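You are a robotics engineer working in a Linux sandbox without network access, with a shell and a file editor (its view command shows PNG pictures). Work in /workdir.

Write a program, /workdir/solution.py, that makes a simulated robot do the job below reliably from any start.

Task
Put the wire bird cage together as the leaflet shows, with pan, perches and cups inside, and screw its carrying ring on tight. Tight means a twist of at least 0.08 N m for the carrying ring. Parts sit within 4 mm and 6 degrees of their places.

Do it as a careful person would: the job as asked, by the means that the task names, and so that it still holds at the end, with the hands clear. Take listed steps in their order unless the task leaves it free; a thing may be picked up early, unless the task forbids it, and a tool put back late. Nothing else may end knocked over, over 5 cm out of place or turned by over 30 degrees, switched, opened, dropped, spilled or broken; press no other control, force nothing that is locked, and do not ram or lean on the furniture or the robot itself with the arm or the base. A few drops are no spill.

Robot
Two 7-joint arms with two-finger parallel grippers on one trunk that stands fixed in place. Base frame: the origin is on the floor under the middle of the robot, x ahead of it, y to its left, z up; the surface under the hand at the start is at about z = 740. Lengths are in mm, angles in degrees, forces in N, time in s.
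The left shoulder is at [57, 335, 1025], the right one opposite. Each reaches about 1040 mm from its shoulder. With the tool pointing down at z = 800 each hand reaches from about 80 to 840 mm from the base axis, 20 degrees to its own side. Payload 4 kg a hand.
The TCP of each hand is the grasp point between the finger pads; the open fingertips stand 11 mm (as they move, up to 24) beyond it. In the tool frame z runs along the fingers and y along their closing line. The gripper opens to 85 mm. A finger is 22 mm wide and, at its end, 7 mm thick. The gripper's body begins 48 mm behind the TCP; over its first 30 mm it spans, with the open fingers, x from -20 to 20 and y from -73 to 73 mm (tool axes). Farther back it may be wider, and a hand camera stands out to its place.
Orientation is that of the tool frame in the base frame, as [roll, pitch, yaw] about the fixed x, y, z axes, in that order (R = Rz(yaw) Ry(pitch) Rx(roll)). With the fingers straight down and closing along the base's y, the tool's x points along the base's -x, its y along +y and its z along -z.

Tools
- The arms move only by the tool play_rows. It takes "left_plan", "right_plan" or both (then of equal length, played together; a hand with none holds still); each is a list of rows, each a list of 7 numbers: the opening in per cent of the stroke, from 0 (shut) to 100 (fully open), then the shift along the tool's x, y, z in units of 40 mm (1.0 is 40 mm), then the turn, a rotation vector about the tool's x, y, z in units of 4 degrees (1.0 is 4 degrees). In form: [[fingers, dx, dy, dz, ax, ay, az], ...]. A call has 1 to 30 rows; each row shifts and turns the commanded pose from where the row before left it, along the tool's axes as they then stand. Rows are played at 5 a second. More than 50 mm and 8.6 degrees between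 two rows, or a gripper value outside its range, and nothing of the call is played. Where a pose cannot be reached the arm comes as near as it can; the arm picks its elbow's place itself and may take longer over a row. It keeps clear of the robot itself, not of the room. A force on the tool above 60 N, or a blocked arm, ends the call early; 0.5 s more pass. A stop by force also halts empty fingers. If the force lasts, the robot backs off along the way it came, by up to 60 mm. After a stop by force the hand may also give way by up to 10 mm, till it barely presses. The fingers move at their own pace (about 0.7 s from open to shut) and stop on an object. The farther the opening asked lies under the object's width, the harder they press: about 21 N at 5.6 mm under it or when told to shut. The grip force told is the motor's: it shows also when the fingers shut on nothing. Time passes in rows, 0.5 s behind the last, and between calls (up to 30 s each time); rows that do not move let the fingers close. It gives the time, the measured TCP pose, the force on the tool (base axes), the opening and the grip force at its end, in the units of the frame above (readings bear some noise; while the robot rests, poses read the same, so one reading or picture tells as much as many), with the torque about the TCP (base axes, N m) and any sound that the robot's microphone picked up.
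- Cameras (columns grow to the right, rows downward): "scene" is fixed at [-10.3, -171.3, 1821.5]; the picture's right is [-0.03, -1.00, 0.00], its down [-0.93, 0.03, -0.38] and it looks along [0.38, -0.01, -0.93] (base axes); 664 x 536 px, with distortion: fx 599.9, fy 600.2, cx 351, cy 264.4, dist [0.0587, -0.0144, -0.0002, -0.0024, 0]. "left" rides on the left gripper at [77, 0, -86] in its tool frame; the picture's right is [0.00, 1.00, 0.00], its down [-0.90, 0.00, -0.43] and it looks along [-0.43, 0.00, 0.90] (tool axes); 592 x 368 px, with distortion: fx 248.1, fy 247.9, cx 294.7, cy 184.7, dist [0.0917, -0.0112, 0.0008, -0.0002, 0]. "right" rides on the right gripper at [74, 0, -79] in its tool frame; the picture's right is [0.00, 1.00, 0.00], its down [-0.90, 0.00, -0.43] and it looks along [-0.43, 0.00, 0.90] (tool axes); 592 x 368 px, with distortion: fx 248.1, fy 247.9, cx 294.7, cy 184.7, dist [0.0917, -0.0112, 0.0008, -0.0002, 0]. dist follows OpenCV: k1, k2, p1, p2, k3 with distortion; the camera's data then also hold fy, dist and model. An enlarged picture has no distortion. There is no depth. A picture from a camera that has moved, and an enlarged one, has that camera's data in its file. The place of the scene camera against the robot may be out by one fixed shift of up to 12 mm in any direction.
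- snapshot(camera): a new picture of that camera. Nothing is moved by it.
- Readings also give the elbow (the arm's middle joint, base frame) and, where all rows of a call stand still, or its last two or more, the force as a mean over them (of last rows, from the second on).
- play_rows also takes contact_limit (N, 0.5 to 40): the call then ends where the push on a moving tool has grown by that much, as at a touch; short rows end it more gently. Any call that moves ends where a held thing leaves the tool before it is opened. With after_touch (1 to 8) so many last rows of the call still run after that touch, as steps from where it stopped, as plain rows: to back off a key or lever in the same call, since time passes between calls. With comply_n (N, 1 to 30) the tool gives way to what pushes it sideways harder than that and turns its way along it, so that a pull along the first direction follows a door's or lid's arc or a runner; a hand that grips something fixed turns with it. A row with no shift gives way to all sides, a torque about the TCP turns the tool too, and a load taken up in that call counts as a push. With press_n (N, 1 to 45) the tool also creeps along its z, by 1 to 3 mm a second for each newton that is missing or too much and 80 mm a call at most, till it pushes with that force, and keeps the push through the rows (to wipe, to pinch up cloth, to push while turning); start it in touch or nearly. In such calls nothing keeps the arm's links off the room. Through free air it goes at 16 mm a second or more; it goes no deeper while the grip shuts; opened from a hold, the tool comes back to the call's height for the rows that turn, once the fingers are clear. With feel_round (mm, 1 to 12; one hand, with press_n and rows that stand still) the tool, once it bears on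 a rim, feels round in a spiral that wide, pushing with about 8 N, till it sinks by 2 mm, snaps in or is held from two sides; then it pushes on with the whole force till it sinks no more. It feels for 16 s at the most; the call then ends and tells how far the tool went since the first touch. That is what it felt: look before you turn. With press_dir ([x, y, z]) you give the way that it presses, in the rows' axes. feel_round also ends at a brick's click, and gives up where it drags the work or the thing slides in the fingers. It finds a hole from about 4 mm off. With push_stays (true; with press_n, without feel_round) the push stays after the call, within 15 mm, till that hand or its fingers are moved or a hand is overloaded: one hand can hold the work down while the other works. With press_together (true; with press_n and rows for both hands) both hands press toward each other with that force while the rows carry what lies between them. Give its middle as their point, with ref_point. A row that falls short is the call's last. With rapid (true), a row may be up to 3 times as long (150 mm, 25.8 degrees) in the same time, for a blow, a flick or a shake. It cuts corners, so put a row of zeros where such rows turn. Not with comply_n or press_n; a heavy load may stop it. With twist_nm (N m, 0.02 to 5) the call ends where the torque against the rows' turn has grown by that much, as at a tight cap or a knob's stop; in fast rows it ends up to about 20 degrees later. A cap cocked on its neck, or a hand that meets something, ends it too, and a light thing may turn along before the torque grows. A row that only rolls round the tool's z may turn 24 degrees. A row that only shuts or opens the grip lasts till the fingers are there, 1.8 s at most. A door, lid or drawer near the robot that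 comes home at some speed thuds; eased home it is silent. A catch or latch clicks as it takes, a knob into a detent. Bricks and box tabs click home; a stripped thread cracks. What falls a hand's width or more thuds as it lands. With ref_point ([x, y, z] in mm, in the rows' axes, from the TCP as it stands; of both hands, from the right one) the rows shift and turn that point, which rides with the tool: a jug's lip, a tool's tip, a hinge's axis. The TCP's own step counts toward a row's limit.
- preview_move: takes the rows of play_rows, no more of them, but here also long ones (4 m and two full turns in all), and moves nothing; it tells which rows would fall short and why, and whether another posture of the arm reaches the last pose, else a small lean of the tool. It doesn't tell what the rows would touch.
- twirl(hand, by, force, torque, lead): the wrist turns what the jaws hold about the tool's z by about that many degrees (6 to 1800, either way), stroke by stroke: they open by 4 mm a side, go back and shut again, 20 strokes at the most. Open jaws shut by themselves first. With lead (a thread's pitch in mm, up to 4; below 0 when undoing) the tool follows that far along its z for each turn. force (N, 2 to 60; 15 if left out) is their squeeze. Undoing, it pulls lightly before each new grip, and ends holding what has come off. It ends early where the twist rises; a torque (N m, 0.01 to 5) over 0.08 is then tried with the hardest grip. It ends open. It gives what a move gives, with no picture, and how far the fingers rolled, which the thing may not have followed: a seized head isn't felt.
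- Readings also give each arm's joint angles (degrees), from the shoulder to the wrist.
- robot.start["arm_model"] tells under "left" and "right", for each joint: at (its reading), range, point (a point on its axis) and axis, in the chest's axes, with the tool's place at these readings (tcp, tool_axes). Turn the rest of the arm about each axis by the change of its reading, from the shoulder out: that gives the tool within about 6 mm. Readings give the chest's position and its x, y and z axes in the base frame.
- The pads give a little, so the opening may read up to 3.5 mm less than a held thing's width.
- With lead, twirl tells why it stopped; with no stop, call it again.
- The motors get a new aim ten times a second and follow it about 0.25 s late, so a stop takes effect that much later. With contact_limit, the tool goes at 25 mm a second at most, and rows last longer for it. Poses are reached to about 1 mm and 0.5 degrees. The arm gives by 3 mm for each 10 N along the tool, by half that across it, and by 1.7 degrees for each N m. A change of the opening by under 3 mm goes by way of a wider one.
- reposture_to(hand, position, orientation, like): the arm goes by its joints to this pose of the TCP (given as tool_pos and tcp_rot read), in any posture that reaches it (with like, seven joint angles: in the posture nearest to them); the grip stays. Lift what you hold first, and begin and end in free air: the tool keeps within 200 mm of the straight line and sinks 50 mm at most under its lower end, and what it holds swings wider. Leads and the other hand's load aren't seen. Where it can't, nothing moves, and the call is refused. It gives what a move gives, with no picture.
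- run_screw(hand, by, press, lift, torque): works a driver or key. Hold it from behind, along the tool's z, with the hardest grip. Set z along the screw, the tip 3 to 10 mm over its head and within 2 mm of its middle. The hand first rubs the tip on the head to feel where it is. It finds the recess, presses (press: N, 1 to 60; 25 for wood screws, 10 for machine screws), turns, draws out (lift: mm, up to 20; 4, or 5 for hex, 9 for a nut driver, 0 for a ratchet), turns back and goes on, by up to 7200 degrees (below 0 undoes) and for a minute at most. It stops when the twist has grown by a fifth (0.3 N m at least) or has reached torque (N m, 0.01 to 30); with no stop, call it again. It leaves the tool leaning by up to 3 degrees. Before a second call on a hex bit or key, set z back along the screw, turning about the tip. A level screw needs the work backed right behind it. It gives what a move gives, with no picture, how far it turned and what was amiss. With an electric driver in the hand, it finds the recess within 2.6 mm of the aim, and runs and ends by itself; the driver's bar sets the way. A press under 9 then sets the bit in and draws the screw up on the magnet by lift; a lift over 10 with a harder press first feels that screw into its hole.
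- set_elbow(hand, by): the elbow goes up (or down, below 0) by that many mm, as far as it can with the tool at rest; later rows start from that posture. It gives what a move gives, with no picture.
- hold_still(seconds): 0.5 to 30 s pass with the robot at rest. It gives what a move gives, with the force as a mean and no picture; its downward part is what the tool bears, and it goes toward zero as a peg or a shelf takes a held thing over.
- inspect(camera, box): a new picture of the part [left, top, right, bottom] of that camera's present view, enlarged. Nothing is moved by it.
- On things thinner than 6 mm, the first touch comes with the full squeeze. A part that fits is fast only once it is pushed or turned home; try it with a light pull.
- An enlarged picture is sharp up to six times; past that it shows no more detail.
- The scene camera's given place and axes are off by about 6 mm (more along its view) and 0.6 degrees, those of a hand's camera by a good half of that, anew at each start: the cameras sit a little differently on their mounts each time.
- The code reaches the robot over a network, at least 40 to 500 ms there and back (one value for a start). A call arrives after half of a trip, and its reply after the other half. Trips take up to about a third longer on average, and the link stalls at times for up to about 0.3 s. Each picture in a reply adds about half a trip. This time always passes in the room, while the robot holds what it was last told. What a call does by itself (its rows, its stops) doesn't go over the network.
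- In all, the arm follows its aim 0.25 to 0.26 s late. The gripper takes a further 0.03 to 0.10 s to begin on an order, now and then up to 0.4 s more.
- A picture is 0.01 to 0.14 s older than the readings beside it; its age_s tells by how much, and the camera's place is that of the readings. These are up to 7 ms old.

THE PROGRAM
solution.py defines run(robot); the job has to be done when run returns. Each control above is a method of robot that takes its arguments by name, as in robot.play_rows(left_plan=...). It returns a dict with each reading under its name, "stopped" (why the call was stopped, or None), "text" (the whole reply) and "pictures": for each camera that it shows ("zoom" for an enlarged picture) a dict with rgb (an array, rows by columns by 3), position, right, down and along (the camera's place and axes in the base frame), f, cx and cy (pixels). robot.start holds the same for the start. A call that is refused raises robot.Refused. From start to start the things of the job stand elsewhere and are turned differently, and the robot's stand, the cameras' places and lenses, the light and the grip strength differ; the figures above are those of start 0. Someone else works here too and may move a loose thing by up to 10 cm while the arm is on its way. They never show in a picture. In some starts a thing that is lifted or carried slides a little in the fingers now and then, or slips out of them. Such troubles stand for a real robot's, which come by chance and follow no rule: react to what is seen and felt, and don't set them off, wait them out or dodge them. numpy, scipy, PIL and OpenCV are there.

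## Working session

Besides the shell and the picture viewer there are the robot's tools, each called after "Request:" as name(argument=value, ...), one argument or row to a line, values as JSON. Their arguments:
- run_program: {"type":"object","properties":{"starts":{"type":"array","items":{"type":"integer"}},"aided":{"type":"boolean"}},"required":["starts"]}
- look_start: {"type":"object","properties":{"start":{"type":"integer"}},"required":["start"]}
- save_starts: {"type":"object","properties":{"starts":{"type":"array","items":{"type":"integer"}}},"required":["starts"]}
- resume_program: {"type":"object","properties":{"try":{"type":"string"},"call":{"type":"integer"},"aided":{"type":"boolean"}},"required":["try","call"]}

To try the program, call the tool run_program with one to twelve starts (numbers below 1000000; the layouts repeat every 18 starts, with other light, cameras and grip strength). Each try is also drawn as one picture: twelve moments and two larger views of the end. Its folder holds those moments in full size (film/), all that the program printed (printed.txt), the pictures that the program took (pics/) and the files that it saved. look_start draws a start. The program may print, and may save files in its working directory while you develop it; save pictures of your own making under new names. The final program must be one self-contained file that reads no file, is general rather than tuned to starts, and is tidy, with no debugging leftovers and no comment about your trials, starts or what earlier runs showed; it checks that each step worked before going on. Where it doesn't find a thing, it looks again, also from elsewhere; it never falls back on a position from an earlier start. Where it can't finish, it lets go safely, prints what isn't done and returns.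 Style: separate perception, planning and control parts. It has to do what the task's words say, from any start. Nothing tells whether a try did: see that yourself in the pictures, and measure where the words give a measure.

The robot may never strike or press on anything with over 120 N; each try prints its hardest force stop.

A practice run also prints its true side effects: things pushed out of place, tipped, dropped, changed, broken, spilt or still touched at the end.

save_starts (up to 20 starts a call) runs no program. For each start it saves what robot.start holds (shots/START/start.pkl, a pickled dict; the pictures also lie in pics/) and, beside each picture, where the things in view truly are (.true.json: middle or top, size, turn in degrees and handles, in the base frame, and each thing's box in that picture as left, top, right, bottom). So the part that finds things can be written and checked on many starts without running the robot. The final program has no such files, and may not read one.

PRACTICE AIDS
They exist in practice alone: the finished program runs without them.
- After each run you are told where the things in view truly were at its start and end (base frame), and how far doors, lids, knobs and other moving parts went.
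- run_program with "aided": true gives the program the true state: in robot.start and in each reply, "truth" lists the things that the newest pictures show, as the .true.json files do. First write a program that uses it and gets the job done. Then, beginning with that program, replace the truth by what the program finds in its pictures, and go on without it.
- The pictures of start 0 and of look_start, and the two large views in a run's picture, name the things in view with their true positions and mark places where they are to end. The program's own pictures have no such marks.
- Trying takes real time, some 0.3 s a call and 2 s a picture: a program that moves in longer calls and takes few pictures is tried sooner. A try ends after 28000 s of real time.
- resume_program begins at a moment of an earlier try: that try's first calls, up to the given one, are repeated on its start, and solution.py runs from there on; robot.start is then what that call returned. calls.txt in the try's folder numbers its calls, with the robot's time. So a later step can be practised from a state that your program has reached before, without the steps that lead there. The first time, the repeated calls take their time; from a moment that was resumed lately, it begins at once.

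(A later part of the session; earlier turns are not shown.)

```bash
cd /workdir && ls && wc -l src/* && cat src/h_choosing.py
```

```text
dev
old
pics
runs
shots
solution.py
src
start0
view
    89 src/a_geometry.py
   297 src/b_shapes.py
   197 src/c_fitting.py
   188 src/d_spotting.py
   285 src/e_planning.py
   240 src/f_control.py
   284 src/g_cell.py
   162 src/h_choosing.py
   459 src/i_job.py
  2201 total

# ----------------------------------------------------------------------------
# Planning: which hand takes which part, and where to
# ----------------------------------------------------------------------------

STANDOFF, POISE = 60.0, 28.0


@dataclass
class Plan:
    """An arm takes a part, in a stance and with a grip, to a seat in the cage or else to a stage on the way."""
    cost: float
    recipe: Recipe
    part: Thing
    arm: Arm = None
    stance: np.ndarray = None
    grip: Grip = None
    seat: np.ndarray = None
    stage: np.ndarray = None


def cost_of(plan):
    return plan.cost


def hover(recipe, seat):
    """The height over a seat at which a part is clear of the cage."""
    return max(POST_TOP - carry(seat, recipe.shape.corners)[:, 2].min(), recipe.entry) + 22


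def standoff(arm, grip, pose):
    """Where a hand takes its last look at a part before it goes in to `pose`."""
    return min((pose @ shift(0, side * grip.aside, -STANDOFF) for side in (-1, 1)), key=arm.reach.strain)


class Planner:
    """Weighs the ways of taking parts by how easy they are on the arms and how much room they leave."""

    def __init__(self, cell):
        self.cell, self.shunned = cell, Counter()

    def shun(self, plan, price):
        """Makes a way that has failed less attractive."""
        self.shunned[plan.part, plan.arm, plan.grip] += price

    def free_places(self, recipe):
        taken = [thing.seat for thing in self.cell.things if thing.seat is not None]
        return [place for place in recipe.places if all(apart(seat, place[0])[0] > 10 for seat in taken)]

    def grip_effort(self, arm, grip, part, pose, more=()):
        """The effort of getting the fingers round a part at `pose`. `more` are the obstacles of an arm that holds it."""
        cell, tool = self.cell, pose @ grip.pose
        outside, lifted = standoff(arm, grip, tool), shift(z=LIFT + part.shape.radius / 3) @ tool
        effort = max(arm.reach.effort(tool), arm.reach.strain(outside), arm.reach.strain(lifted))
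        if not np.isfinite(effort):
            return np.inf
        floor = min(lowest(part.shape, pose), cell.table + BOARD_TOP)
        mover = Mover(arm.reach, hand_shape(round(grip.opening)).skin, [*cell.obstacles(part), *more], floor)
        room, beyond = min(mover.room(tool @ shift(z=-back)) for back in (0, POISE)), mover.room(outside)
        crowding = 3 * np.exp(-room / 4) + 2 * np.exp(-beyond / 12) if min(room, beyond) > -0.5 else np.inf
        lopsided = 0 if more else 4 * abs(tool[2, 1])
        return grip.price + effort + crowding + lopsided + self.shunned[part, arm, grip]

    def seat_effort(self, arm, recipe, seat, grip):
        pose = self.cell.base.pose @ seat @ grip.pose
        return max(arm.reach.effort(shift(z=height) @ pose) for height in (0, hover(recipe, seat)))

    def ends(self):
        """The ends that the door wall and the ringed wall may take: either, unless the cups are hard to reach at one."""
        def effort(quarter):
            cups = cup_recipe(wall_seat(quarter))
            return max(min(self.seat_effort(arm, cups, seat, cups.grips[0]) for arm in self.cell.arms for seat in place)
                       for place in cups.places)

        near, far = sorted((1, 3), key=effort)
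        return [(1, 3), (1, 3)] if effort(far) < 0.4 else [(far,), (near,)]

    def seatings(self, recipe, part, pose, arms, more=()):
        """For each free place, the easiest plan that sets in a part which is at `pose`."""
        places, base = self.free_places(recipe), self.cell.base.pose
        best = [Plan(np.inf, recipe, part) for _ in places]
        for arm, grip in itertools.product(arms, recipe.grips):
            ends = [(self.seat_effort(arm, recipe, seat, grip), k, seat, arm.reach.roll(base @ seat @ grip.pose))
                    for k, place in enumerate(places) for seat in place]
            ends = [end for end in ends if np.isfinite(end[0])]
            for stance in recipe.stances if ends else ():
                tool = pose @ stance @ grip.pose
                start = self.grip_effort(arm, grip, part, pose @ stance, more) if lean(tool) > 125 else np.inf
                for effort, k, seat, last_roll in ends:
                    cost = start + effort + abs(arm.reach.roll(tool) - last_roll) / 500
                    if cost < best[k].cost:
                        best[k] = Plan(cost, recipe, part, arm, stance, grip, seat)
        return best

    def stages(self, aloft):
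        """Poses from which a part can be taken anew: about upright in the air, or where there is a flat, free spot."""
        cell, pan = self.cell, self.cell.one(PAN)
        if aloft:
            spots = [(x, y, cell.table + z) for x in (380, 480) for y in (-200, 0, 200) for z in (120, 240)]
        else:
            spots = [*carry(pan.last, [(-50, 0, 0), (0, 0, 0), (50, 0, 0)]),
                     *carry(cell.rack.pose, [(93, y, BOARD_TOP) for y in (-80, 20, 110)])]
        return [level(*spot, yaw) @ turn(X, tipped) for spot in spots for yaw in range(0, 360, 30)
                for tipped in ((0, 30) if aloft else (0,))]

    def refuge(self, part, arm):
        """A free place at which an arm can put down a part that it was handed: for a wall, a slot of the rack."""
        cell = self.cell
        slots = [cell.rack.pose @ levelled(place) @ spin for place in RACK_PLACES[:4] for spin in spins(2)]
        others = [(pose, shape) for pose, shape in cell.obstacles(part) if shape is not RACK]
        return min(slots if part.shape.fittings else self.stages(aloft=False),
                   key=lambda pose: min(arm.reach.effort(pose @ inverse(arm.grip)), 5)
                   + 9 * (clearance(carry(pose, part.shape.skin), others, -np.inf) < 10))

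    def stagings(self, recipe, part, pose, arms, holds, more=()):
        """Plans that bring a part from `pose` to a stage from which it can go on, the easier ones first."""
        cell, options = self.cell, []
        for arm, grip in itertools.product(arms, holds):
            efforts = [self.grip_effort(arm, grip, part, pose @ stance, more) for stance in recipe.stances]
            for stage in self.stages(grip.aloft) if np.isfinite(min(efforts)) else ():
                effort = max(arm.reach.effort(stage @ grip.pose @ shift(z=-back)) for back in (0, STANDOFF))
                cost = min(efforts) + effort + apart(pose, stage)[0] / 2000 + lean(stage) / 150
                options.append(Plan(cost, recipe, part, arm, recipe.stances[np.argmin(efforts)], grip, stage=stage))
        for plan in sorted((plan for plan in options if np.isfinite(plan.cost)), key=cost_of):
            arm, stage, tool = plan.arm, plan.stage, plan.stage @ plan.grip.pose
            hand = Mover(arm.reach, hand_shape(round(plan.grip.opening)).skin, cell.obstacles(part), cell.table)
            load = clearance(carry(stage, part.shape.skin), cell.obstacles(part), -np.inf)
            room = min(hand.room(tool), hand.room(tool @ shift(z=-STANDOFF)))
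            if plan.grip.aloft and min(room, load) > 30:
                later = self.takeover(recipe, part, stage, arm, tool)
            elif not plan.grip.aloft and room > 6 and load > -3:
                later = min(self.seatings(recipe, part, stage, cell.arms), key=cost_of)
            else:
                continue
            plan.cost += later.cost + 3 * np.exp(-room / 12)
            if np.isfinite(plan.cost):
                yield plan

    def takeover(self, recipe, part, pose, giver, tool):
        """The easiest plan for the other hand to take a part that the giver holds at `pose` from the pose `tool`."""
        arms, more = [giver.other], giver.obstacles(tool)[:3]
        plan = min(self.seatings(recipe, part, pose, arms, more), key=cost_of)
        holds = [grip for grip in recipe.holds if not grip.aloft]
        return plan if np.isfinite(plan.cost) else next(self.stagings(recipe, part, pose, arms, holds, more), plan)

    def choose(self, tasks):
        """The easiest plan for one of a step's (recipe, part) pairs that leaves the other part an easy one."""
        plans = {(i, k): plan for i, (recipe, part) in enumerate(tasks)
                 for k, plan in enumerate(self.seatings(recipe, part, part.pose, self.cell.arms))}

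        def total(key):
            rest = (min(plan.cost, 20) for (i, k), plan in plans.items() if i != key[0] and k != key[1])
            return 1.1 * plans[key].cost + min(rest, default=0)

        plan = plans[min(plans, key=total)]
        if not np.isfinite(plan.cost):
            recipe, part = tasks[0]
            stagings = self.stagings(recipe, part, part.pose, self.cell.arms, recipe.holds)
            plan = min(itertools.islice(stagings, 10), key=cost_of, default=plan)
        if not np.isfinite(plan.cost):
            raise Lost(plan.part, "lies where no hand can take it to its place")
        return plan
```

```bash
cd /workdir && cat src/e_planning.py
```

```text
# ----------------------------------------------------------------------------
# Planning: what an arm reaches, and free ways for a hand
# ----------------------------------------------------------------------------

DOWN = frame(np.diag([-1.0, 1.0, -1.0]))
LINK_RADIUS = 50.0
MARGIN, LIFT = 20, 45


class Reach:
    """An arm seen as shoulder, elbow and wrist."""

    def __init__(self, model, chest):
        points = carry(chest, model["point"])
        self.shoulder = points[1]
        self.upper, self.fore = np.linalg.norm(points[3] - points[1]), np.linalg.norm(points[5] - points[3])
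        self.hand = np.linalg.norm(carry(chest, model["tcp"]) - points[5])
        tool = chest[:3, :3] @ np.array(model["tool_axes"]).T
        self.roll_sign = np.sign(tool[:, 2] @ chest[:3, :3] @ model["axis"][6])
        self.roll_zero = model["at"][6] + self.roll_sign * heading((points[5] - points[3]) @ tool)
        self.most_bend, self.most_roll = model["range"][5][1], model["range"][6][1]

    def joints(self, pose, raised=Z):
        """The elbow and the wrist, with the elbow swung toward `raised`."""
        wrist = carry(pose, [0, 0, -self.hand])
        span = np.linalg.norm(wrist - self.shoulder)
        line = (wrist - self.shoulder) / span
        along = min((self.upper ** 2 - self.fore ** 2 + span ** 2) / (2 * span), self.upper)
        aside = unit(raised - line * (raised @ line)) * np.sqrt(self.upper ** 2 - along ** 2)
        return self.shoulder + along * line + aside, wrist

    def roll(self, pose, raised=Z):
        """The angle of the last joint."""
        elbow, wrist = self.joints(pose, raised)
        return wrapped(self.roll_zero - self.roll_sign * heading((wrist - elbow) @ pose[:3, :3]))

    def excess(self, pose):
        """How near a pose is to each of the arm's limits: 0 while it is easy and 1 at the limit."""
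        elbow, wrist = self.joints(pose)
        span, full = np.linalg.norm(wrist - self.shoulder), self.upper + self.fore
        bend = angle_between(wrist - elbow, pose[:3, 2])
        return np.maximum([(span - 0.85 * full) / (0.125 * full), (0.48 * full - span) / (0.13 * full),
                           (bend - self.most_bend + 22) / 18, (35 - bend) / 23, (230 - wrist[0]) / 150], 0)

    def strain(self, pose):
        """0 for an easy pose, about 1 near a joint's limit and infinite beyond."""
        excess = self.excess(pose)
        return np.inf if excess.max() > 1 else (excess ** 2).sum()

    def effort(self, pose):
        """The strain, and more with the last joint near its end, the upper arm upright or the wrist by the other arm."""
        elbow, wrist = self.joints(pose)
        forward = 90 - angle_between(elbow - self.shoulder, (wrist - self.shoulder) * (1, 1, 0))
        beside = np.linalg.norm((wrist - self.shoulder * (1, -1, 1) - 90 * X)[:2])
        excess = [(abs(self.roll(pose)) - 135) / 30, (12 - forward) / 40, (210 - beside) / 45]
        return self.strain(pose) + np.maximum(excess, 0).sum()


def between(start, end, shares, whole_turns=0):
    """Poses on the way: the tool's axis swings straight over while the tool rolls about it."""
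    swing = unit(np.cross(start[:3, 2], end[:3, 2])) * angle_between(start[:3, 2], end[:3, 2])
    roll = heading(end[:3, 0] @ (turn(swing, 1) @ start)[:3, :3]) + 360 * whole_turns
    return [frame((turn(swing, share) @ start @ turn(Z, roll * share))[:3, :3],
                  start[:3, 3] + share * (end[:3, 3] - start[:3, 3])) for share in shares]


def stride(start, end, whole_turns=0, step=45.0, angle=8.0):
    """Poses a row apart from `start` to `end`, setting off and arriving gently."""
    distance, turned = apart(start, between(start, end, [0.05], whole_turns)[0])
    rows = 20 * max(distance / step, turned / angle)
    for count in itertools.count(1):
        ramp = np.arange(1.0, count + 1)
        lengths = np.minimum(np.minimum(ramp, ramp[::-1]) ** 1.5 / 5, 1)
        if lengths.sum() >= rows:
            return between(start, end, np.cumsum(lengths) / lengths.sum(), whole_turns)


def limb(start, end):
    """An arm's link as an obstacle."""
    along = unit(end - start)
    across = unit(np.cross(along, Z + 0.01 * Y))
    return (frame(np.c_[across, np.cross(along, across), along], start),
            Shape(boxes=[centred(LINK_RADIUS, LINK_RADIUS, (0, np.linalg.norm(end - start)))]))


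def clearance(points, obstacles, table, enough=60.0):
    """The least distance, up to `enough`, from points to the table and to (pose, shape) obstacles."""
    least = min(points[:, 2].min() - table, enough)
    for pose, shape in obstacles:
        local = carry(inverse(pose), points)
        near = np.all((local > shape.low - enough) & (local < shape.high + enough), axis=1)
        if near.any():
            least = min(least, shape.distance(local[near]))
    return least


class Mover:
    """A hand with its load among obstacles. `skin` holds their outer points in the tool frame."""

    def __init__(self, reach, skin, obstacles, table):
        self.reach, self.skin, self.obstacles, self.table = reach, skin, obstacles, table

    def room(self, pose):
        forearm = np.linspace(*self.reach.joints(pose), 8)
        return min(clearance(carry(pose, self.skin), self.obstacles, self.table),
                   clearance(forearm, self.obstacles, self.table, 60 + LINK_RADIUS) - LINK_RADIUS)

    def turns(self, start, end, raised, roll):
        """The whole turns that may be added on the way so that the last joint, now at `roll`, stays within its range."""
        def final_roll(turns):
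            poses = between(start, end, np.linspace(0, 1, 13), turns)
            rolls = np.unwrap([roll, *(self.reach.roll(pose, raised) for pose in poses)], period=360)
            return abs(rolls[-1]) + 0.1 * abs(rolls[-1] - rolls[0])
        best, second, _ = sorted((0, -1, 1), key=final_roll)
        return [best, second] if final_roll(second) < 250 else [best]

    def escape(self, pose):
        """The nearest pose with the full margin that a straight move reaches from `pose`."""
        ways = sorted(itertools.product((0, -25, 25), (0, -25, 25), (0, 30, 80, 150)), key=np.linalg.norm)
        poses = (shift(*way) @ pose for way in ways)
        return next((end for end in poses if self.room(end) > MARGIN and self.passes(pose, end, 0)), pose)

    def stopovers(self, pose):
        """Free poses near `pose`, above it and nearer to the arm's easy reach."""
        pose = self.escape(pose)
        easy = self.reach.shoulder + (330, -np.sign(self.reach.shoulder[1]) * 100, 0)
        inward = unit((easy - pose[:3, 3]) * (1, 1, 0))
        poses = (shift(*(inward * back + Z * rise)) @ pose
                 for rise, back in itertools.product((0, 30, 70, 130, 200, 280), (0, 60, 140, 240)))
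        most_roll = max(abs(self.reach.roll(pose)) + 5, 160)
        return [pose for pose in poses if np.isfinite(self.reach.strain(pose))
                and abs(self.reach.roll(pose)) < most_roll and self.room(pose) > MARGIN]

    def passes(self, start, end, turns):
        """Whether a leg stays in reach and keeps its margin, which may be less near a tight end."""
        poses, bounds = stride(start, end, turns, 30, 10), np.maximum(self.reach.excess(start) + 0.05, 1)
        if any((self.reach.excess(pose) > bounds).any() for pose in poses):
            return False
        ends = [(pose[:3, 3], self.room(pose) - 1.5) for pose in (start, end)]
        return all(self.room(pose) > min(MARGIN, *(room + 0.1 * np.linalg.norm(pose[:3, 3] - at) for at, room in ends))
                   for pose in poses[::2] + poses[1::2])

    def way(self, start, goal, turns):
        """Legs (end pose, whole turns) of the quickest free way from `start` to `goal`, or None."""
        if self.passes(start, goal, turns):
            return [(goal, turns)]
        outward, inward = [start, *self.stopovers(start)], [*self.stopovers(goal), goal]
        poses = outward + inward
        places, late = np.array([pose[:3, 3] for pose in poses]), np.arange(len(poses)) >= len(outward)
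        turning = len(stride(start, frame(goal[:3, :3], start[:3, 3]), turns))
        lengths = np.linalg.norm(places[:, None] - places, axis=-1) / 45
        costs = 3 + 0.3 * lengths + np.maximum(lengths, turning * (late[:, None] != late))
        costs[late[:, None] & ~late] = 0
        free = {}
        while len(free) < 400:
            previous = dijkstra(costs, indices=0, return_predecessors=True)[1]
            if previous[-1] < 0:
                break
            path = [len(poses) - 1]
            while path[0]:
                path.insert(0, previous[path[0]])
            legs = [(a, b, turns * int(late[a] != late[b])) for a, b in zip(path, path[1:])]
            for a, b, leg_turns in legs:
                if (a, b) not in free:
                    free[a, b] = self.passes(poses[a], poses[b], leg_turns)
                costs[a, b] *= free[a, b]
            if all(free[a, b] for a, b, _ in legs):
                return [(poses[b], leg_turns) for _, b, leg_turns in legs]
        return None


def gaze(mount, target, bearing, elevation, distance):
    """The tool pose whose camera looks at `target` from that direction, with the fingers above its line of sight."""
    outward = shift(*target) @ turn(Z, bearing) @ turn(Y, -elevation) @ shift(distance)
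    return outward @ frame(np.c_[-Y, Z, -X]) @ inverse(mount)


# ----------------------------------------------------------------------------
# Planning: how each kind of part is held and set in
# ----------------------------------------------------------------------------

ROOF_SEAT = shift(z=POST_TOP - 8)

# The middle of a hook and of a holder, its width, and how far the fingertips go past that middle.
FITTING_PINCH = {LONG_WALL: ((HOOK_X, HOOK_Y, PERCH_Z - 3), 16, 6.5), RINGED_WALL: ((HOLDER_X, HOLDER_Y, HOLDER_Z), 36, 12)}


@dataclass(eq=False)
class Grip:
    """A way of holding a part."""
    pose: np.ndarray        # of the tool, in the part's frame
    width: float            # of the part between the fingers
    opening: float          # of the fingers on their way to and from the part
    price: float = 0.0
    aside: float = 0.0      # how far the hand steps aside so as not to see the part edge-on
    aloft: bool = False     # whether the part can leave it only for the other hand


@dataclass(eq=False)
class Recipe:
    """Poses are in the part's frame, seats in the base's."""
    shape: Shape
    places: list            # for each place in the cage, the seats that fill it
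    stances: list           # turns that leave the part looking the same
    grips: list             # those that set it in
    entry: float            # height over the seat at which the cage begins to guide the part
    spots: list             # the points that have to be lined up
    slack: tuple            # how the part may sit askew in the fingers
    play: float             # how closely it has to be lined up
    watched: bool = False   # whether the other hand's camera has to guide it
    holds: list = ()        # the grips that take it from where none of the others can
    peek: float = 0.0       # how far the hand draws back over the cage to see the part's end against the pan
    release: float = 20.0   # how far the fingers open inside the cage


def spins(count):
    return [turn(Z, 360 * k / count) for k in range(count)]


def pinch(point, width, depth, *turns):
    """The tool pose whose fingertips reach `depth` past a point: from above, unless it is turned."""
    return np.linalg.multi_dot([shift(*point), *turns, DOWN, shift(z=depth - fingertip(width))])


def wall_seat(quarter):
    return turn(Z, 90 * quarter) @ shift(0, -WALL_AT[1 - quarter % 2], FLOOR_Z)


def wall_recipe(shape, quarters):
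    """A wall is held by its top. One hand may take it for the other by a corner, by three bars or by a fitting."""
    half, span, top = shape.high[0] - WIRE, 2 * (BAR_PITCH + BAR), WALL_HEIGHT - 6
    grips = [Grip(pinch((0, 0, top), 2.8, 15.3, flip, turn(Y, tilt)), 2.8, 28, tilt / 100, 55)
             for flip in spins(2) for tilt in (0, 15, 30, 45)]
    holds = [Grip(pinch(carry(flip, (half - 4, 0, top)), 2.8, 15.3, flip, turn(Y, tilt)), 2.8, 28, 0, 55, True)
             for flip in spins(2) for tilt in (45, 60)]
    holds += [Grip(pinch((0, 0, 80), span, 6.5, turn(X, side), turn(Z, yaw)), span, span + 5, 1, aloft=True)
              for side in (-90, 90) for yaw in (-90, 90)]
    if shape is not DOOR_WALL:
        (x, y, z), width, depth = FITTING_PINCH[shape]
        holds += [Grip(pinch((side * x, y, z), width, depth, turn(X, -90), turn(Z, yaw), turn(Y, tilt)), width, width + 10,
                       1 + abs(tilt) / 100, aloft=True) for side in (-1, 1) for yaw in (-90, 90) for tilt in (-30, 0, 30)]
    return Recipe(shape, [[wall_seat(quarter)] for quarter in quarters], [SAME], grips, POST_TOP - FLOOR_Z,
                  [(-half, 0, 0), (half, 0, 0)], (2.5, 2, 2.5, 1.5, 2, 0.7), 0.75, True, holds)


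def cup_recipe(ringed_seat):
    """A cup is held by its band; one that lies or stands far off is first set down with a slanted grip."""
    places = [[ringed_seat @ shift(x, HOLDER_Y, HOLDER_Z + 1 - CUP_STEP) @ turn(Z, yaw) for yaw in (90, -90)]
              for x in (-HOLDER_X, HOLDER_X)]
    band, width = (0, 0, (CUP_STEP + CUP_HEIGHT) / 2), 2 * CUP_RADIUS
    holds = [Grip(pinch(band, width, 6, turn(Y, tilt)), width, 56, abs(tilt) / 100) for tilt in (-45, -30, 0, 30, 45, 60)]
    return Recipe(CUP, places, spins(24), [Grip(pinch(band, width, 4), width, 56)], CUP_STEP, [(0, 0, 0)],
                  (2, 0.7, 2, 1, 3, 0), 0.9, holds=holds, release=6)


def pan_recipe():
    grips = [Grip(pinch((0, PAN_HALF[1] - 0.5, PAN_HEIGHT), 2.5, 13, flip) @ shift(-20), 2.5, 28) for flip in spins(2)]
    return Recipe(PAN, [[shift(z=FLOOR_Z) @ spin for spin in spins(2)]], spins(2), grips, 6,
                  [(-75, -45, PAN_HEIGHT), (75, -45, PAN_HEIGHT)], (2, 2, 2, 2.5, 2, 1), 0.9, True, release=6)


def perch_recipe():
    places = [[shift(x, 0, FLOOR_Z + PERCH_Z) @ spin @ LYING for spin in spins(2)] for x in (-HOOK_X, HOOK_X)]
    grips = [Grip(pinch((0, 0, 0), 10, depth, inverse(LYING), turn(Z, 90)), 10, 28, price)
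             for depth, price in ((12.4, 0), (4, 2))]
    stances = [turn(Z, roll) @ turn(Y, flip) for roll in (0, -8, 8, -20, 20, -35, 35) for flip in (0, 180)]
    return Recipe(PERCH, places, stances, grips, POST_TOP - FLOOR_Z - PERCH_Z + 5,
                  [(0, 0, -67), (0, 0, 67)], (2, 0.7, 2, 0.1, 2.5, 0.7), 0.9, peek=28)


def roof_recipe():
    grips = [Grip(pinch((0, 0, HUB_TOP), 2 * HUB_RADIUS, 17, spin), 2 * HUB_RADIUS, 50) for spin in spins(12)]
    return Recipe(ROOF, [[ROOF_SEAT @ spin for spin in spins(2)]], spins(2), grips, 8,
                  [(-105, -75, 0), (105, 75, 0), (-105, 75, 0), (105, -75, 0)], (2, 0.7, 2, 1, 2, 2), 0.7, True)


def ring_recipe():
    """The ring is held by its loop; one that lies is first taken by its nut or slantwise."""
    centre, wire, nut = (0, 0, LOOP_Z), 4.4, 2 * NUT_RADIUS
    holds = [Grip(pinch((0, 0, 0.5), nut, 5, spin, turn(Y, 90), flip), nut, 44, 1, aloft=True)
             for spin in spins(4)[:2] for flip in spins(2)]
    holds += [Grip(pinch(centre, wire, 7, turn(Y, tilt)), wire, 36, abs(tilt) / 100) for tilt in (-45, -30, 0, 30, 45, 55)]
    return Recipe(RING, [[ROOF_SEAT @ shift(z=HUB_TOP) @ spin for spin in spins(24)]], spins(2),
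                  [Grip(pinch(centre, wire, 14.5), wire, 36)], STUD_TOP - HUB_TOP, [(0, 0, 0)],
                  (2, 1.5, 2, 0.7, 3, 0.5), 0.7, holds=holds)
```

```bash
cd /workdir && cat src/i_job.py
```

```text
# ----------------------------------------------------------------------------
# Control: taking parts and setting them into the cage
# ----------------------------------------------------------------------------

TIGHT = 0.2                             # N m, well over the twist that is asked for
RING_WEIGHT, ROOF_WEIGHT = 0.45, 1.3    # N


class Handler:
    """Carries out one plan. `origin` is a pose at which the part can be put down again."""

    def __init__(self, cell, plan):
        self.cell, self.plan, self.origin, self.setbacks = cell, plan, plan.part.pose @ plan.stance, 0
        self.arm, self.part, self.recipe = plan.arm, plan.part, plan.recipe

    def pick(self):
        """Takes the part from where it rests, or from the other hand."""
        cell, arm, part, grip = self.cell, self.arm, self.part, self.plan.grip
        part.pose, arm.clear_opening = part.pose @ self.plan.stance, grip.opening
        cell.travel(arm, standoff(arm, grip, part.pose @ grip.pose), opening=grip.opening)
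        cell.refine(arm, part)
        goal = part.pose @ grip.pose
        arm.aim = arm.pose
        arm.play(stride(arm.pose, goal @ shift(z=-POISE), step=25), grip.opening, comply_n=STIFF)
        arm.nudge(goal @ shift(z=-POISE), [(0, 0, 15)], min(1.5, (grip.opening - grip.width) / 6))
        if arm.feel(goal[:3, 3] - arm.pose[:3, 3], 4) and apart(arm.pose, goal)[0] > 6:
            raise Lost(part, "cannot be got at")
        if carry(goal, [0, 0, fingertip(grip.width)])[2] < lowest(part.shape, part.pose) + 3 and lean(part.pose) > 45:
            arm.press(2.5, [arm.aim] * 5)
        arm.grasp(part, grip.width)

    def lift(self):
        self.cell.back_off(self.arm)

    def look_at_load(self):
        """Corrects how the part lies in the hand, unless it is a wall that the hand's camera sees edge-on."""
        arm, shape = self.arm, self.part.shape
        if not shape.fittings or abs((inverse(arm.grip) @ arm.mount)[1, 3]) > 30:
            view = arm.look(carry(arm.held, shape.corners), 15)
            with contextlib.suppress(Trouble):
                self.cell.find_load(arm, [view], leeway((1.5, 0.7, 1.5, 1, 2, 1), inverse(arm.grip)))

    def offer(self):
        """Holds the part out for the other hand."""
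        self.cell.travel(self.arm, self.plan.stage @ inverse(self.arm.grip))
        self.look_at_load()
        self.part.pose = self.arm.held

    def let_go(self):
        arm = self.arm
        arm.release(self.plan.grip.opening)
        arm.slide(-STANDOFF * arm.pose[:3, 2])

    def put_down(self, pose):
        """Lowers the part till it stands at about that pose, and lets go."""
        arm = self.arm
        self.cell.travel(arm, shift(z=45) @ pose @ inverse(arm.grip))
        self.look_at_load()
        arm.nudge(shift(z=28) @ pose @ inverse(arm.grip), carry(arm.grip, self.recipe.spots), 1)
        if not arm.feel(-Z * 40, 2.5):
            raise Trouble(f"the {self.part.name} finds nothing to stand on")
        if self.part.shape.fittings and arm.held[2, 3] > pose[2, 3] + 15:
            arm.press(4, [arm.aim] * 3, feel_round=4)
        arm.press(2.5, [arm.aim] * 4)
        self.part.pose = shift(z=pose[2, 3] - arm.held[2, 3]) @ arm.held
        self.let_go()

    def seat_pose(self):
        return self.cell.base.pose @ self.plan.seat

    def height(self):
        """Of the held part over its seat."""
        return self.arm.held[2, 3] - self.seat_pose()[2, 3]

    def astray(self):
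        """Whether a spot of the held part lies well beside its place."""
        offsets = carry(self.arm.held, self.recipe.spots) - carry(self.seat_pose(), self.recipe.spots)
        return np.linalg.norm(offsets[:, :2], axis=1).max() > 3.5

    def line_up(self, height, tolerance):
        if self.awkward():
            raise Trouble(f"the {self.part.name} has slid in the fingers")
        goal = shift(z=height) @ self.seat_pose() @ inverse(self.arm.grip)
        self.arm.nudge(goal, carry(self.arm.grip, self.recipe.spots), tolerance)

    def post_watcher(self, unlike=None):
        """Brings the other hand to where it sees the part enter, if it can from well beside the direction `unlike`."""
        arm, place = self.arm, self.seat_pose()
        facing, entry = heading(place[:3, 0]), place @ shift(z=self.recipe.entry + 5)

        def liking(outward):
            sameness = 0 if unlike is None else max(32 - angle_between(outward, unlike), 0) / 5
            return (abs(wrapped(heading(outward) - facing, 180)) / 45 - 1.2) ** 2 + sameness

        elevations = (22, 28, 35) if self.part.shape in (ROOF, RING) else (35, 42, 28, 20)
        self.cell.face(arm.other, entry[:3, 3], (350, 320, 390, 430), elevations, liking,
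                       [arm.pose, place @ inverse(arm.grip)], carry(entry, self.recipe.spots))

    def measure(self):
        """Looks how the held part and the base lie."""
        cell, arm, shape = self.cell, self.arm, self.part.shape
        part_points, base_points = carry(arm.held, shape.corners), carry(cell.base.pose, BASE.corners)
        if self.recipe.watched:
            part_view = base_view = arm.other.look(np.vstack([part_points, base_points]))
        else:
            part_view, base_view = arm.look(part_points), arm.look(base_points)
        cell.find_load(arm, [part_view], leeway(self.recipe.slack, inverse(arm.grip)))
        cell.find_base([base_view], [(arm.held, shape)])

    def close_views(self):
        """The other hand's views of the part's spots over their places, from two sides if it gets there."""
        arm, watcher = self.arm, self.arm.other
        entry = self.seat_pose() @ shift(z=self.recipe.entry)

        def look():
            return [watcher.look([carry(arm.held, spot), carry(entry, spot)], 25) for spot in self.recipe.spots]

        views = look()
        with contextlib.suppress(NoWay):
            self.post_watcher(unlike=-(watcher.pose @ watcher.mount)[:3, 2])
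            views += look()
        return views

    def triangulate(self):
        """Measures the part against the base from close by."""
        cell, arm, views = self.cell, self.arm, self.close_views()
        cell.find_load(arm, views, leeway((2, 2, 2, 0.6, 0.6, 0.6)))
        cell.find_base(views, [(arm.held, self.part.shape)])

    def awkward(self):
        """Whether the part has slid so far in the fingers that the hand cannot take it to its seat."""
        cell, arm = self.cell, self.arm
        if self.plan.seat is None or cell.base.pose is None or apart(inverse(arm.grip), self.plan.grip.pose)[1] < 5:
            return False
        hand = Mover(arm.reach, hand_shape(round(arm.gap)).skin, cell.obstacles(), cell.table)
        poses = [shift(z=height) @ self.seat_pose() @ inverse(arm.grip) for height in (0, 30, 60)]
        return any(hand.room(pose) < 0 or np.isinf(arm.reach.strain(pose)) for pose in poses)

    def lower(self):
        """Takes the lined-up part down to its seat. Returns whether it got there."""
        arm, entry, slides = self.arm, self.recipe.entry, self.part.shape.fittings is not None
        touched = arm.feel(-Z * (self.height() - (entry - 12 if slides else 1)), 3)
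        if touched and self.recipe.watched and self.height() > entry - 4:
            say("felt at", to_twist(inverse(self.seat_pose()) @ arm.held))
            arm.press(4, [arm.aim] * 3, feel_round=2)
            self.measure()
        if slides:
            if self.height() > entry - 5 or self.astray():
                return False
            arm.slide(-Z * (self.height() - 22))
            arm.feel(-Z * (self.height() - 2), 6)
        arm.press(4, [arm.aim] * 6)
        if 2.5 <= self.height() < 15 or self.astray():
            self.measure()
        say("landed", to_twist(inverse(self.seat_pose()) @ arm.held), arm.force)
        return self.height() < 2.5 and not self.astray()

    def centre(self):
        """Shifts the pan, which nothing guides, to the middle of the floor on which it has landed."""
        cell, arm = self.cell, self.arm
        for _ in range(2):
            view = arm.other.look(np.vstack([carry(arm.held, PAN.corners), carry(cell.base.pose, BASE.corners)]))
            cell.find_base([view], [(arm.held, PAN)])
            seat = self.seat_pose()
            fit = locate([view], PAN, seat, resting(seat, 3, 0.5, 0.3, 1.5), cell.obstacles())
            offset = (seat - fit.pose)[:3, 3] * (1, 1, 0)
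            say("centre", round(fit.quality, 2), offset)
            if fit.quality < SURE_FIT or np.linalg.norm(offset) < 1.4:
                break
            goal = shift(*(offset + 3 * Z)) @ arm.pose
            arm.slide(3 * Z)
            arm.nudge(goal, [(0, 0, 0)], 0.5)
            arm.press(4, [arm.aim] * 6)

    def set_in(self):
        cell, arm, recipe, part = self.cell, self.arm, self.recipe, self.part
        clear = hover(recipe, self.plan.seat)
        ready = recipe.entry + 7 if recipe.watched else clear - 12
        for attempt in range(3):
            if attempt == 0 or recipe.peek:
                cell.travel(arm, shift(z=clear) @ self.seat_pose() @ inverse(arm.grip) @ shift(-recipe.peek))
            if attempt == 0 and recipe.watched:
                self.post_watcher()
            self.measure()
            if recipe.watched:
                if self.height() > clear - 20:
                    self.line_up(clear - 15, 1.2 if part.shape is PAN else 2)
                if part.shape is PAN:
                    arm.feel(Z * (ready - self.height()), 3)
                self.triangulate()
            self.line_up(ready, recipe.play)
            if self.lower():
                break
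            say("stuck", to_twist(inverse(self.seat_pose()) @ arm.held))
            arm.slide(Z * (ready - self.height()))
        else:
            raise Trouble(f"the {part.name} does not go in")
        if part.shape is PAN:
            self.centre()
        part.seat, part.pose = self.plan.seat, self.seat_pose()
        arm.slide(1.5 * Z)
        arm.release(self.plan.grip.width + recipe.release)
        arm.slide(Z * max(cell.base.pose[2, 3] + POST_TOP + (60 if recipe.watched else 100) - arm.pose[2, 3], 45))


class RingHandler(Handler):
    """Screws the carrying ring onto the roof's stud. Once it has caught the thread, lifting it would lift the roof."""

    def on_stud(self):
        offset = (inverse(self.cell.one(ROOF).pose @ shift(z=HUB_TOP)) @ self.arm.held)[:3, 3]
        return np.hypot(*offset[:2]) < 6 and abs(offset[2]) < self.recipe.entry + 5

    def lift(self):
        if not self.on_stud():
            super().lift()

    def find_roof(self, views):
        """Corrects the cage's pose from views of its roof."""
        roof = self.cell.one(ROOF)
        fit = locate(views, ROOF, roof.pose, resting(roof.pose, 2, 2, 0.2, 0.5), [(self.arm.held, RING)])
        if fit.quality < FAIR_FIT:
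            raise Lost(self.cell.base)
        self.cell.set_base(fit.pose @ inverse(roof.seat))

    def over_stud(self):
        """Lines the ring up over the stud, turned so that the wrist has a half turn in hand."""
        cell, arm = self.cell, self.arm
        self.plan.seat = min(self.recipe.places[0], key=lambda seat: max(
            abs(arm.reach.roll(cell.base.pose @ seat @ turn(Z, -angle) @ inverse(arm.grip))) for angle in (0, 90, 180)))
        cell.travel(arm, shift(z=28) @ self.seat_pose() @ inverse(arm.grip))
        self.post_watcher()
        cell.find_base([arm.other.look(carry(cell.base.pose, BASE.corners))])
        views = self.close_views()
        cell.find_load(arm, views, leeway(self.recipe.slack, inverse(arm.grip)))
        self.find_roof(views)
        cell.park(arm.other)
        self.line_up(15, self.recipe.play)

    def start_thread(self):
        """Sets the ring on the stud and gives it a first half turn. If it has not sunk, it is tried with a light pull."""
        arm, sunk = self.arm, self.recipe.entry - 1.3
        arm.feel(-Z * 14, 3)
        arm.press(5, [arm.aim] * 4)
        say("on stud", to_twist(inverse(self.seat_pose()) @ arm.held))
        if self.height() > sunk:
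            arm.press(4, [arm.aim] * 3, feel_round=2)
        self.half_turn()
        if self.height() > sunk:
            arm.nudge(shift(z=4) @ arm.pose, [(0, 0, 0)], 2)
            if arm.weigh() < RING_WEIGHT + ROOF_WEIGHT / 2:
                raise Trouble("the carrying ring does not catch the thread")
            arm.feel(-Z * 8, 3)
        self.grip_anew(arm.held[:2, 3])

    def turned(self, angles):
        """Tool poses that turn the ring inward by these angles."""
        return [self.arm.aim @ self.arm.grip @ turn(Z, -angle) @ inverse(self.arm.grip) for angle in angles]

    def half_turn(self):
        """Turns the ring on by half a turn, or till it is tight. Returns whether it is."""
        arm, begun = self.arm, heading(self.arm.held[:3, 0])
        for _ in range(12):
            left = 180 - (begun - heading(arm.held[:3, 0]) + 20) % 360 + 20
            if arm.moment[2] >= TIGHT or (left < 8 and arm.moment[2] < TIGHT / 2):
                break
            if arm.moment[2] >= TIGHT / 2 or arm.press(5, self.turned(np.arange(left, 0, -8)[::-1]), twist_nm=0.15):
                arm.press(5, self.turned((1, 2, 2, 2)))
        say("stroke", round(self.height(), 2), arm.force, arm.moment, arm.gap)
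        return arm.moment[2] >= TIGHT

    def grip_anew(self, axis):
        """Lets go of the ring, rolls the wrist back by half a turn and takes the ring again from straight above."""
        arm, ring, grip = self.arm, self.part, self.plan.grip
        ring.pose = level(*axis, arm.held[2, 3], heading(arm.held[:3, 0]) + 180)
        arm.release(50)
        arm.play(self.turned(np.linspace(0, -180, 24)[1:]))
        arm.nudge(ring.pose @ grip.pose, [(0, 0, 15)], 1)
        arm.grasp(ring, grip.width)

    def tighten(self):
        axis, start = self.arm.held[:2, 3], self.height()
        for strokes in range(24):
            if self.half_turn() and self.height() < self.recipe.entry / 2:
                return
            if strokes > 5 and start - self.height() < 1:
                break
            self.grip_anew(axis)
        raise Trouble("the carrying ring does not run home")

    def set_in(self):
        arm, ring = self.arm, self.part
        if not self.on_stud():
            self.over_stud()
            self.start_thread()
        try:
            self.tighten()
        finally:
            if arm.load:
                ring.pose = arm.held
                arm.release(40)
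        ring.seat = inverse(self.cell.base.pose) @ ring.pose
        arm.slide(Z * 70)


def handler_for(cell, plan):
    return (RingHandler if plan.part.shape is RING else Handler)(cell, plan)


# ----------------------------------------------------------------------------
# The job
# ----------------------------------------------------------------------------

MOST_SETBACKS = 9


class Job:
    """Goes through the leaflet's steps, checks each part and starts over with it after a setback."""

    def __init__(self, robot):
        self.cell = Cell(robot)
        self.scout, self.planner, self.handler = Scout(self.cell), Planner(self.cell), None

    def take(self, tasks):
        for _, part in tasks:
            if part.pose is None:
                self.scout.find(part)
        plan = self.planner.choose(tasks)
        self.handler = handler_for(self.cell, plan)
        self.handler.pick()
        self.handler.lift()

    def hand_over(self):
        giver = self.handler
        giver.offer()
        plan = self.planner.takeover(giver.recipe, giver.part, giver.part.pose, giver.arm, giver.arm.pose)
        if not np.isfinite(plan.cost):
            raise NoWay(f"the other hand cannot take the {plan.part.name}")
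        taker = handler_for(self.cell, plan)
        taker.pick()
        self.handler, taker.origin = taker, self.planner.refuge(plan.part, plan.arm)
        giver.let_go()

    def deliver(self):
        handler, plan = self.handler, self.handler.plan
        if plan.seat is not None:
            handler.set_in()
        elif plan.grip.aloft:
            self.hand_over()
        else:
            handler.put_down(plan.stage)

    def check(self):
        """Makes sure that the part which was just let go sits in its place."""
        cell, handler, part = self.cell, self.handler, self.handler.part
        arm = handler.arm.other if handler.recipe.watched else handler.arm
        corners = carry(part.pose, part.shape.corners)

        # Nothing but its weight holds the pan, so it has to be measured; the others are either in or out.
        spread, aside, enough = ((4, 0.5, 0.3, 2), 2.6, 0.75) if part.shape is PAN else ((1.5, 2, 1, 1), 3.8, FAIR_FIT)

        def sits(views):
            fit = locate(views, part.shape, part.pose, resting(part.pose, *spread), cell.obstacles(part))
            offset = fit.pose[:3, 3] - part.pose[:3, 3]
            say("check", part.name, round(fit.quality, 2), to_twist(inverse(part.pose) @ fit.pose))
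            return (fit.quality >= enough and np.hypot(*offset[:2]) < aside and abs(offset[2]) < 5
                    and apart(fit.pose, part.pose)[1] < 5)

        views = [] if handler.recipe.watched else [arm.look(corners)]
        if part.shape is not RING:
            views.append(arm.look(np.vstack([corners, carry(cell.base.pose, BASE.corners)])))
        if not ((part.shape is RING or cell.sees_base(views[-1:])) and sits(views)):
            close, wide = self.scout.study([corners, carry(cell.base.pose, BASE.corners)], 350)
            cell.find_base(wide)
            if not sits(close):
                part.seat = None
                raise Lost(part, "does not sit in its place")
        self.handler = None

    def recover(self):
        """Gets the hands clear. A part that keeps giving trouble is put down, to be taken in another way."""
        cell, handler = self.cell, self.handler
        for arm in sorted(cell.arms, key=lambda arm: arm.load is not None):
            if arm.load is None and arm.gap < arm.clear_opening - 2:
                arm.fingers(arm.clear_opening)
            cell.back_off(arm)
        if handler and handler.arm.load:
            handler.setbacks += 1
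            if handler.setbacks > 2:
                self.planner.shun(handler.plan, 1.5)
            if handler.setbacks > 2 or handler.awkward():
                handler.put_down(handler.origin)

    def advance(self, tasks):
        if self.cell.base.pose is None:
            self.scout.find(self.cell.base)
        elif self.handler and self.handler.arm.load:
            self.deliver()
        elif self.handler and self.handler.part.seat is not None:
            self.check()
        else:
            self.handler = None
            self.take(tasks)

    def persist(self, action, finished):
        """Repeats an action till its aim is reached, recovering from what goes wrong."""
        setbacks, troubled = 0, False
        while not finished():
            try:
                if troubled:
                    troubled = False
                    self.recover()
                action()
            except Trouble as trouble:
                print(f"Setback: {trouble}.")
                setbacks, troubled = setbacks + 1, True
                if setbacks > MOST_SETBACKS:
                    raise
                if self.handler and not self.handler.arm.load:
                    self.planner.shun(self.handler.plan, 0.4 if isinstance(trouble, Lost) else 1.5)

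    def step(self, *recipes):
        def tasks():
            return [(recipe, part) for recipe in recipes for part in self.cell.all(recipe.shape) if part.seat is None]
        self.persist(lambda: self.advance(tasks()), lambda: not tasks() and self.handler is None)

    def assemble(self):
        cell = self.cell
        for arm in cell.arms:
            arm.calibrate()
        self.persist(self.scout.survey, lambda: self.scout.surveyed)
        self.step(pan_recipe())
        self.step(wall_recipe(LONG_WALL, (0, 2)))
        self.step(*map(wall_recipe, (DOOR_WALL, RINGED_WALL), self.planner.ends()))
        self.step(perch_recipe())
        self.step(cup_recipe(cell.one(RINGED_WALL).seat))
        self.step(roof_recipe())
        self.step(ring_recipe())

    def stand_down(self):
        """Puts down what is still held and takes the hands away."""
        for arm in self.cell.arms:
            if arm.load:
                with contextlib.suppress(Trouble):
                    self.cell.back_off(arm)
                    self.handler.put_down(self.handler.origin)
            with contextlib.suppress(Trouble):
                self.cell.back_off(arm)
                self.cell.park(arm)


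def run(robot):
    job = Job(robot)
    try:
        job.assemble()
    except Trouble as trouble:
        left = [thing.name for thing in job.cell.things if thing.seat is None and thing.shape not in (BASE, RACK, LEAFLET)]
        print(f"Giving up because {trouble}. Not fitted: {', '.join(left) or 'nothing, but the last check is open'}.")
    job.stand_down()
```

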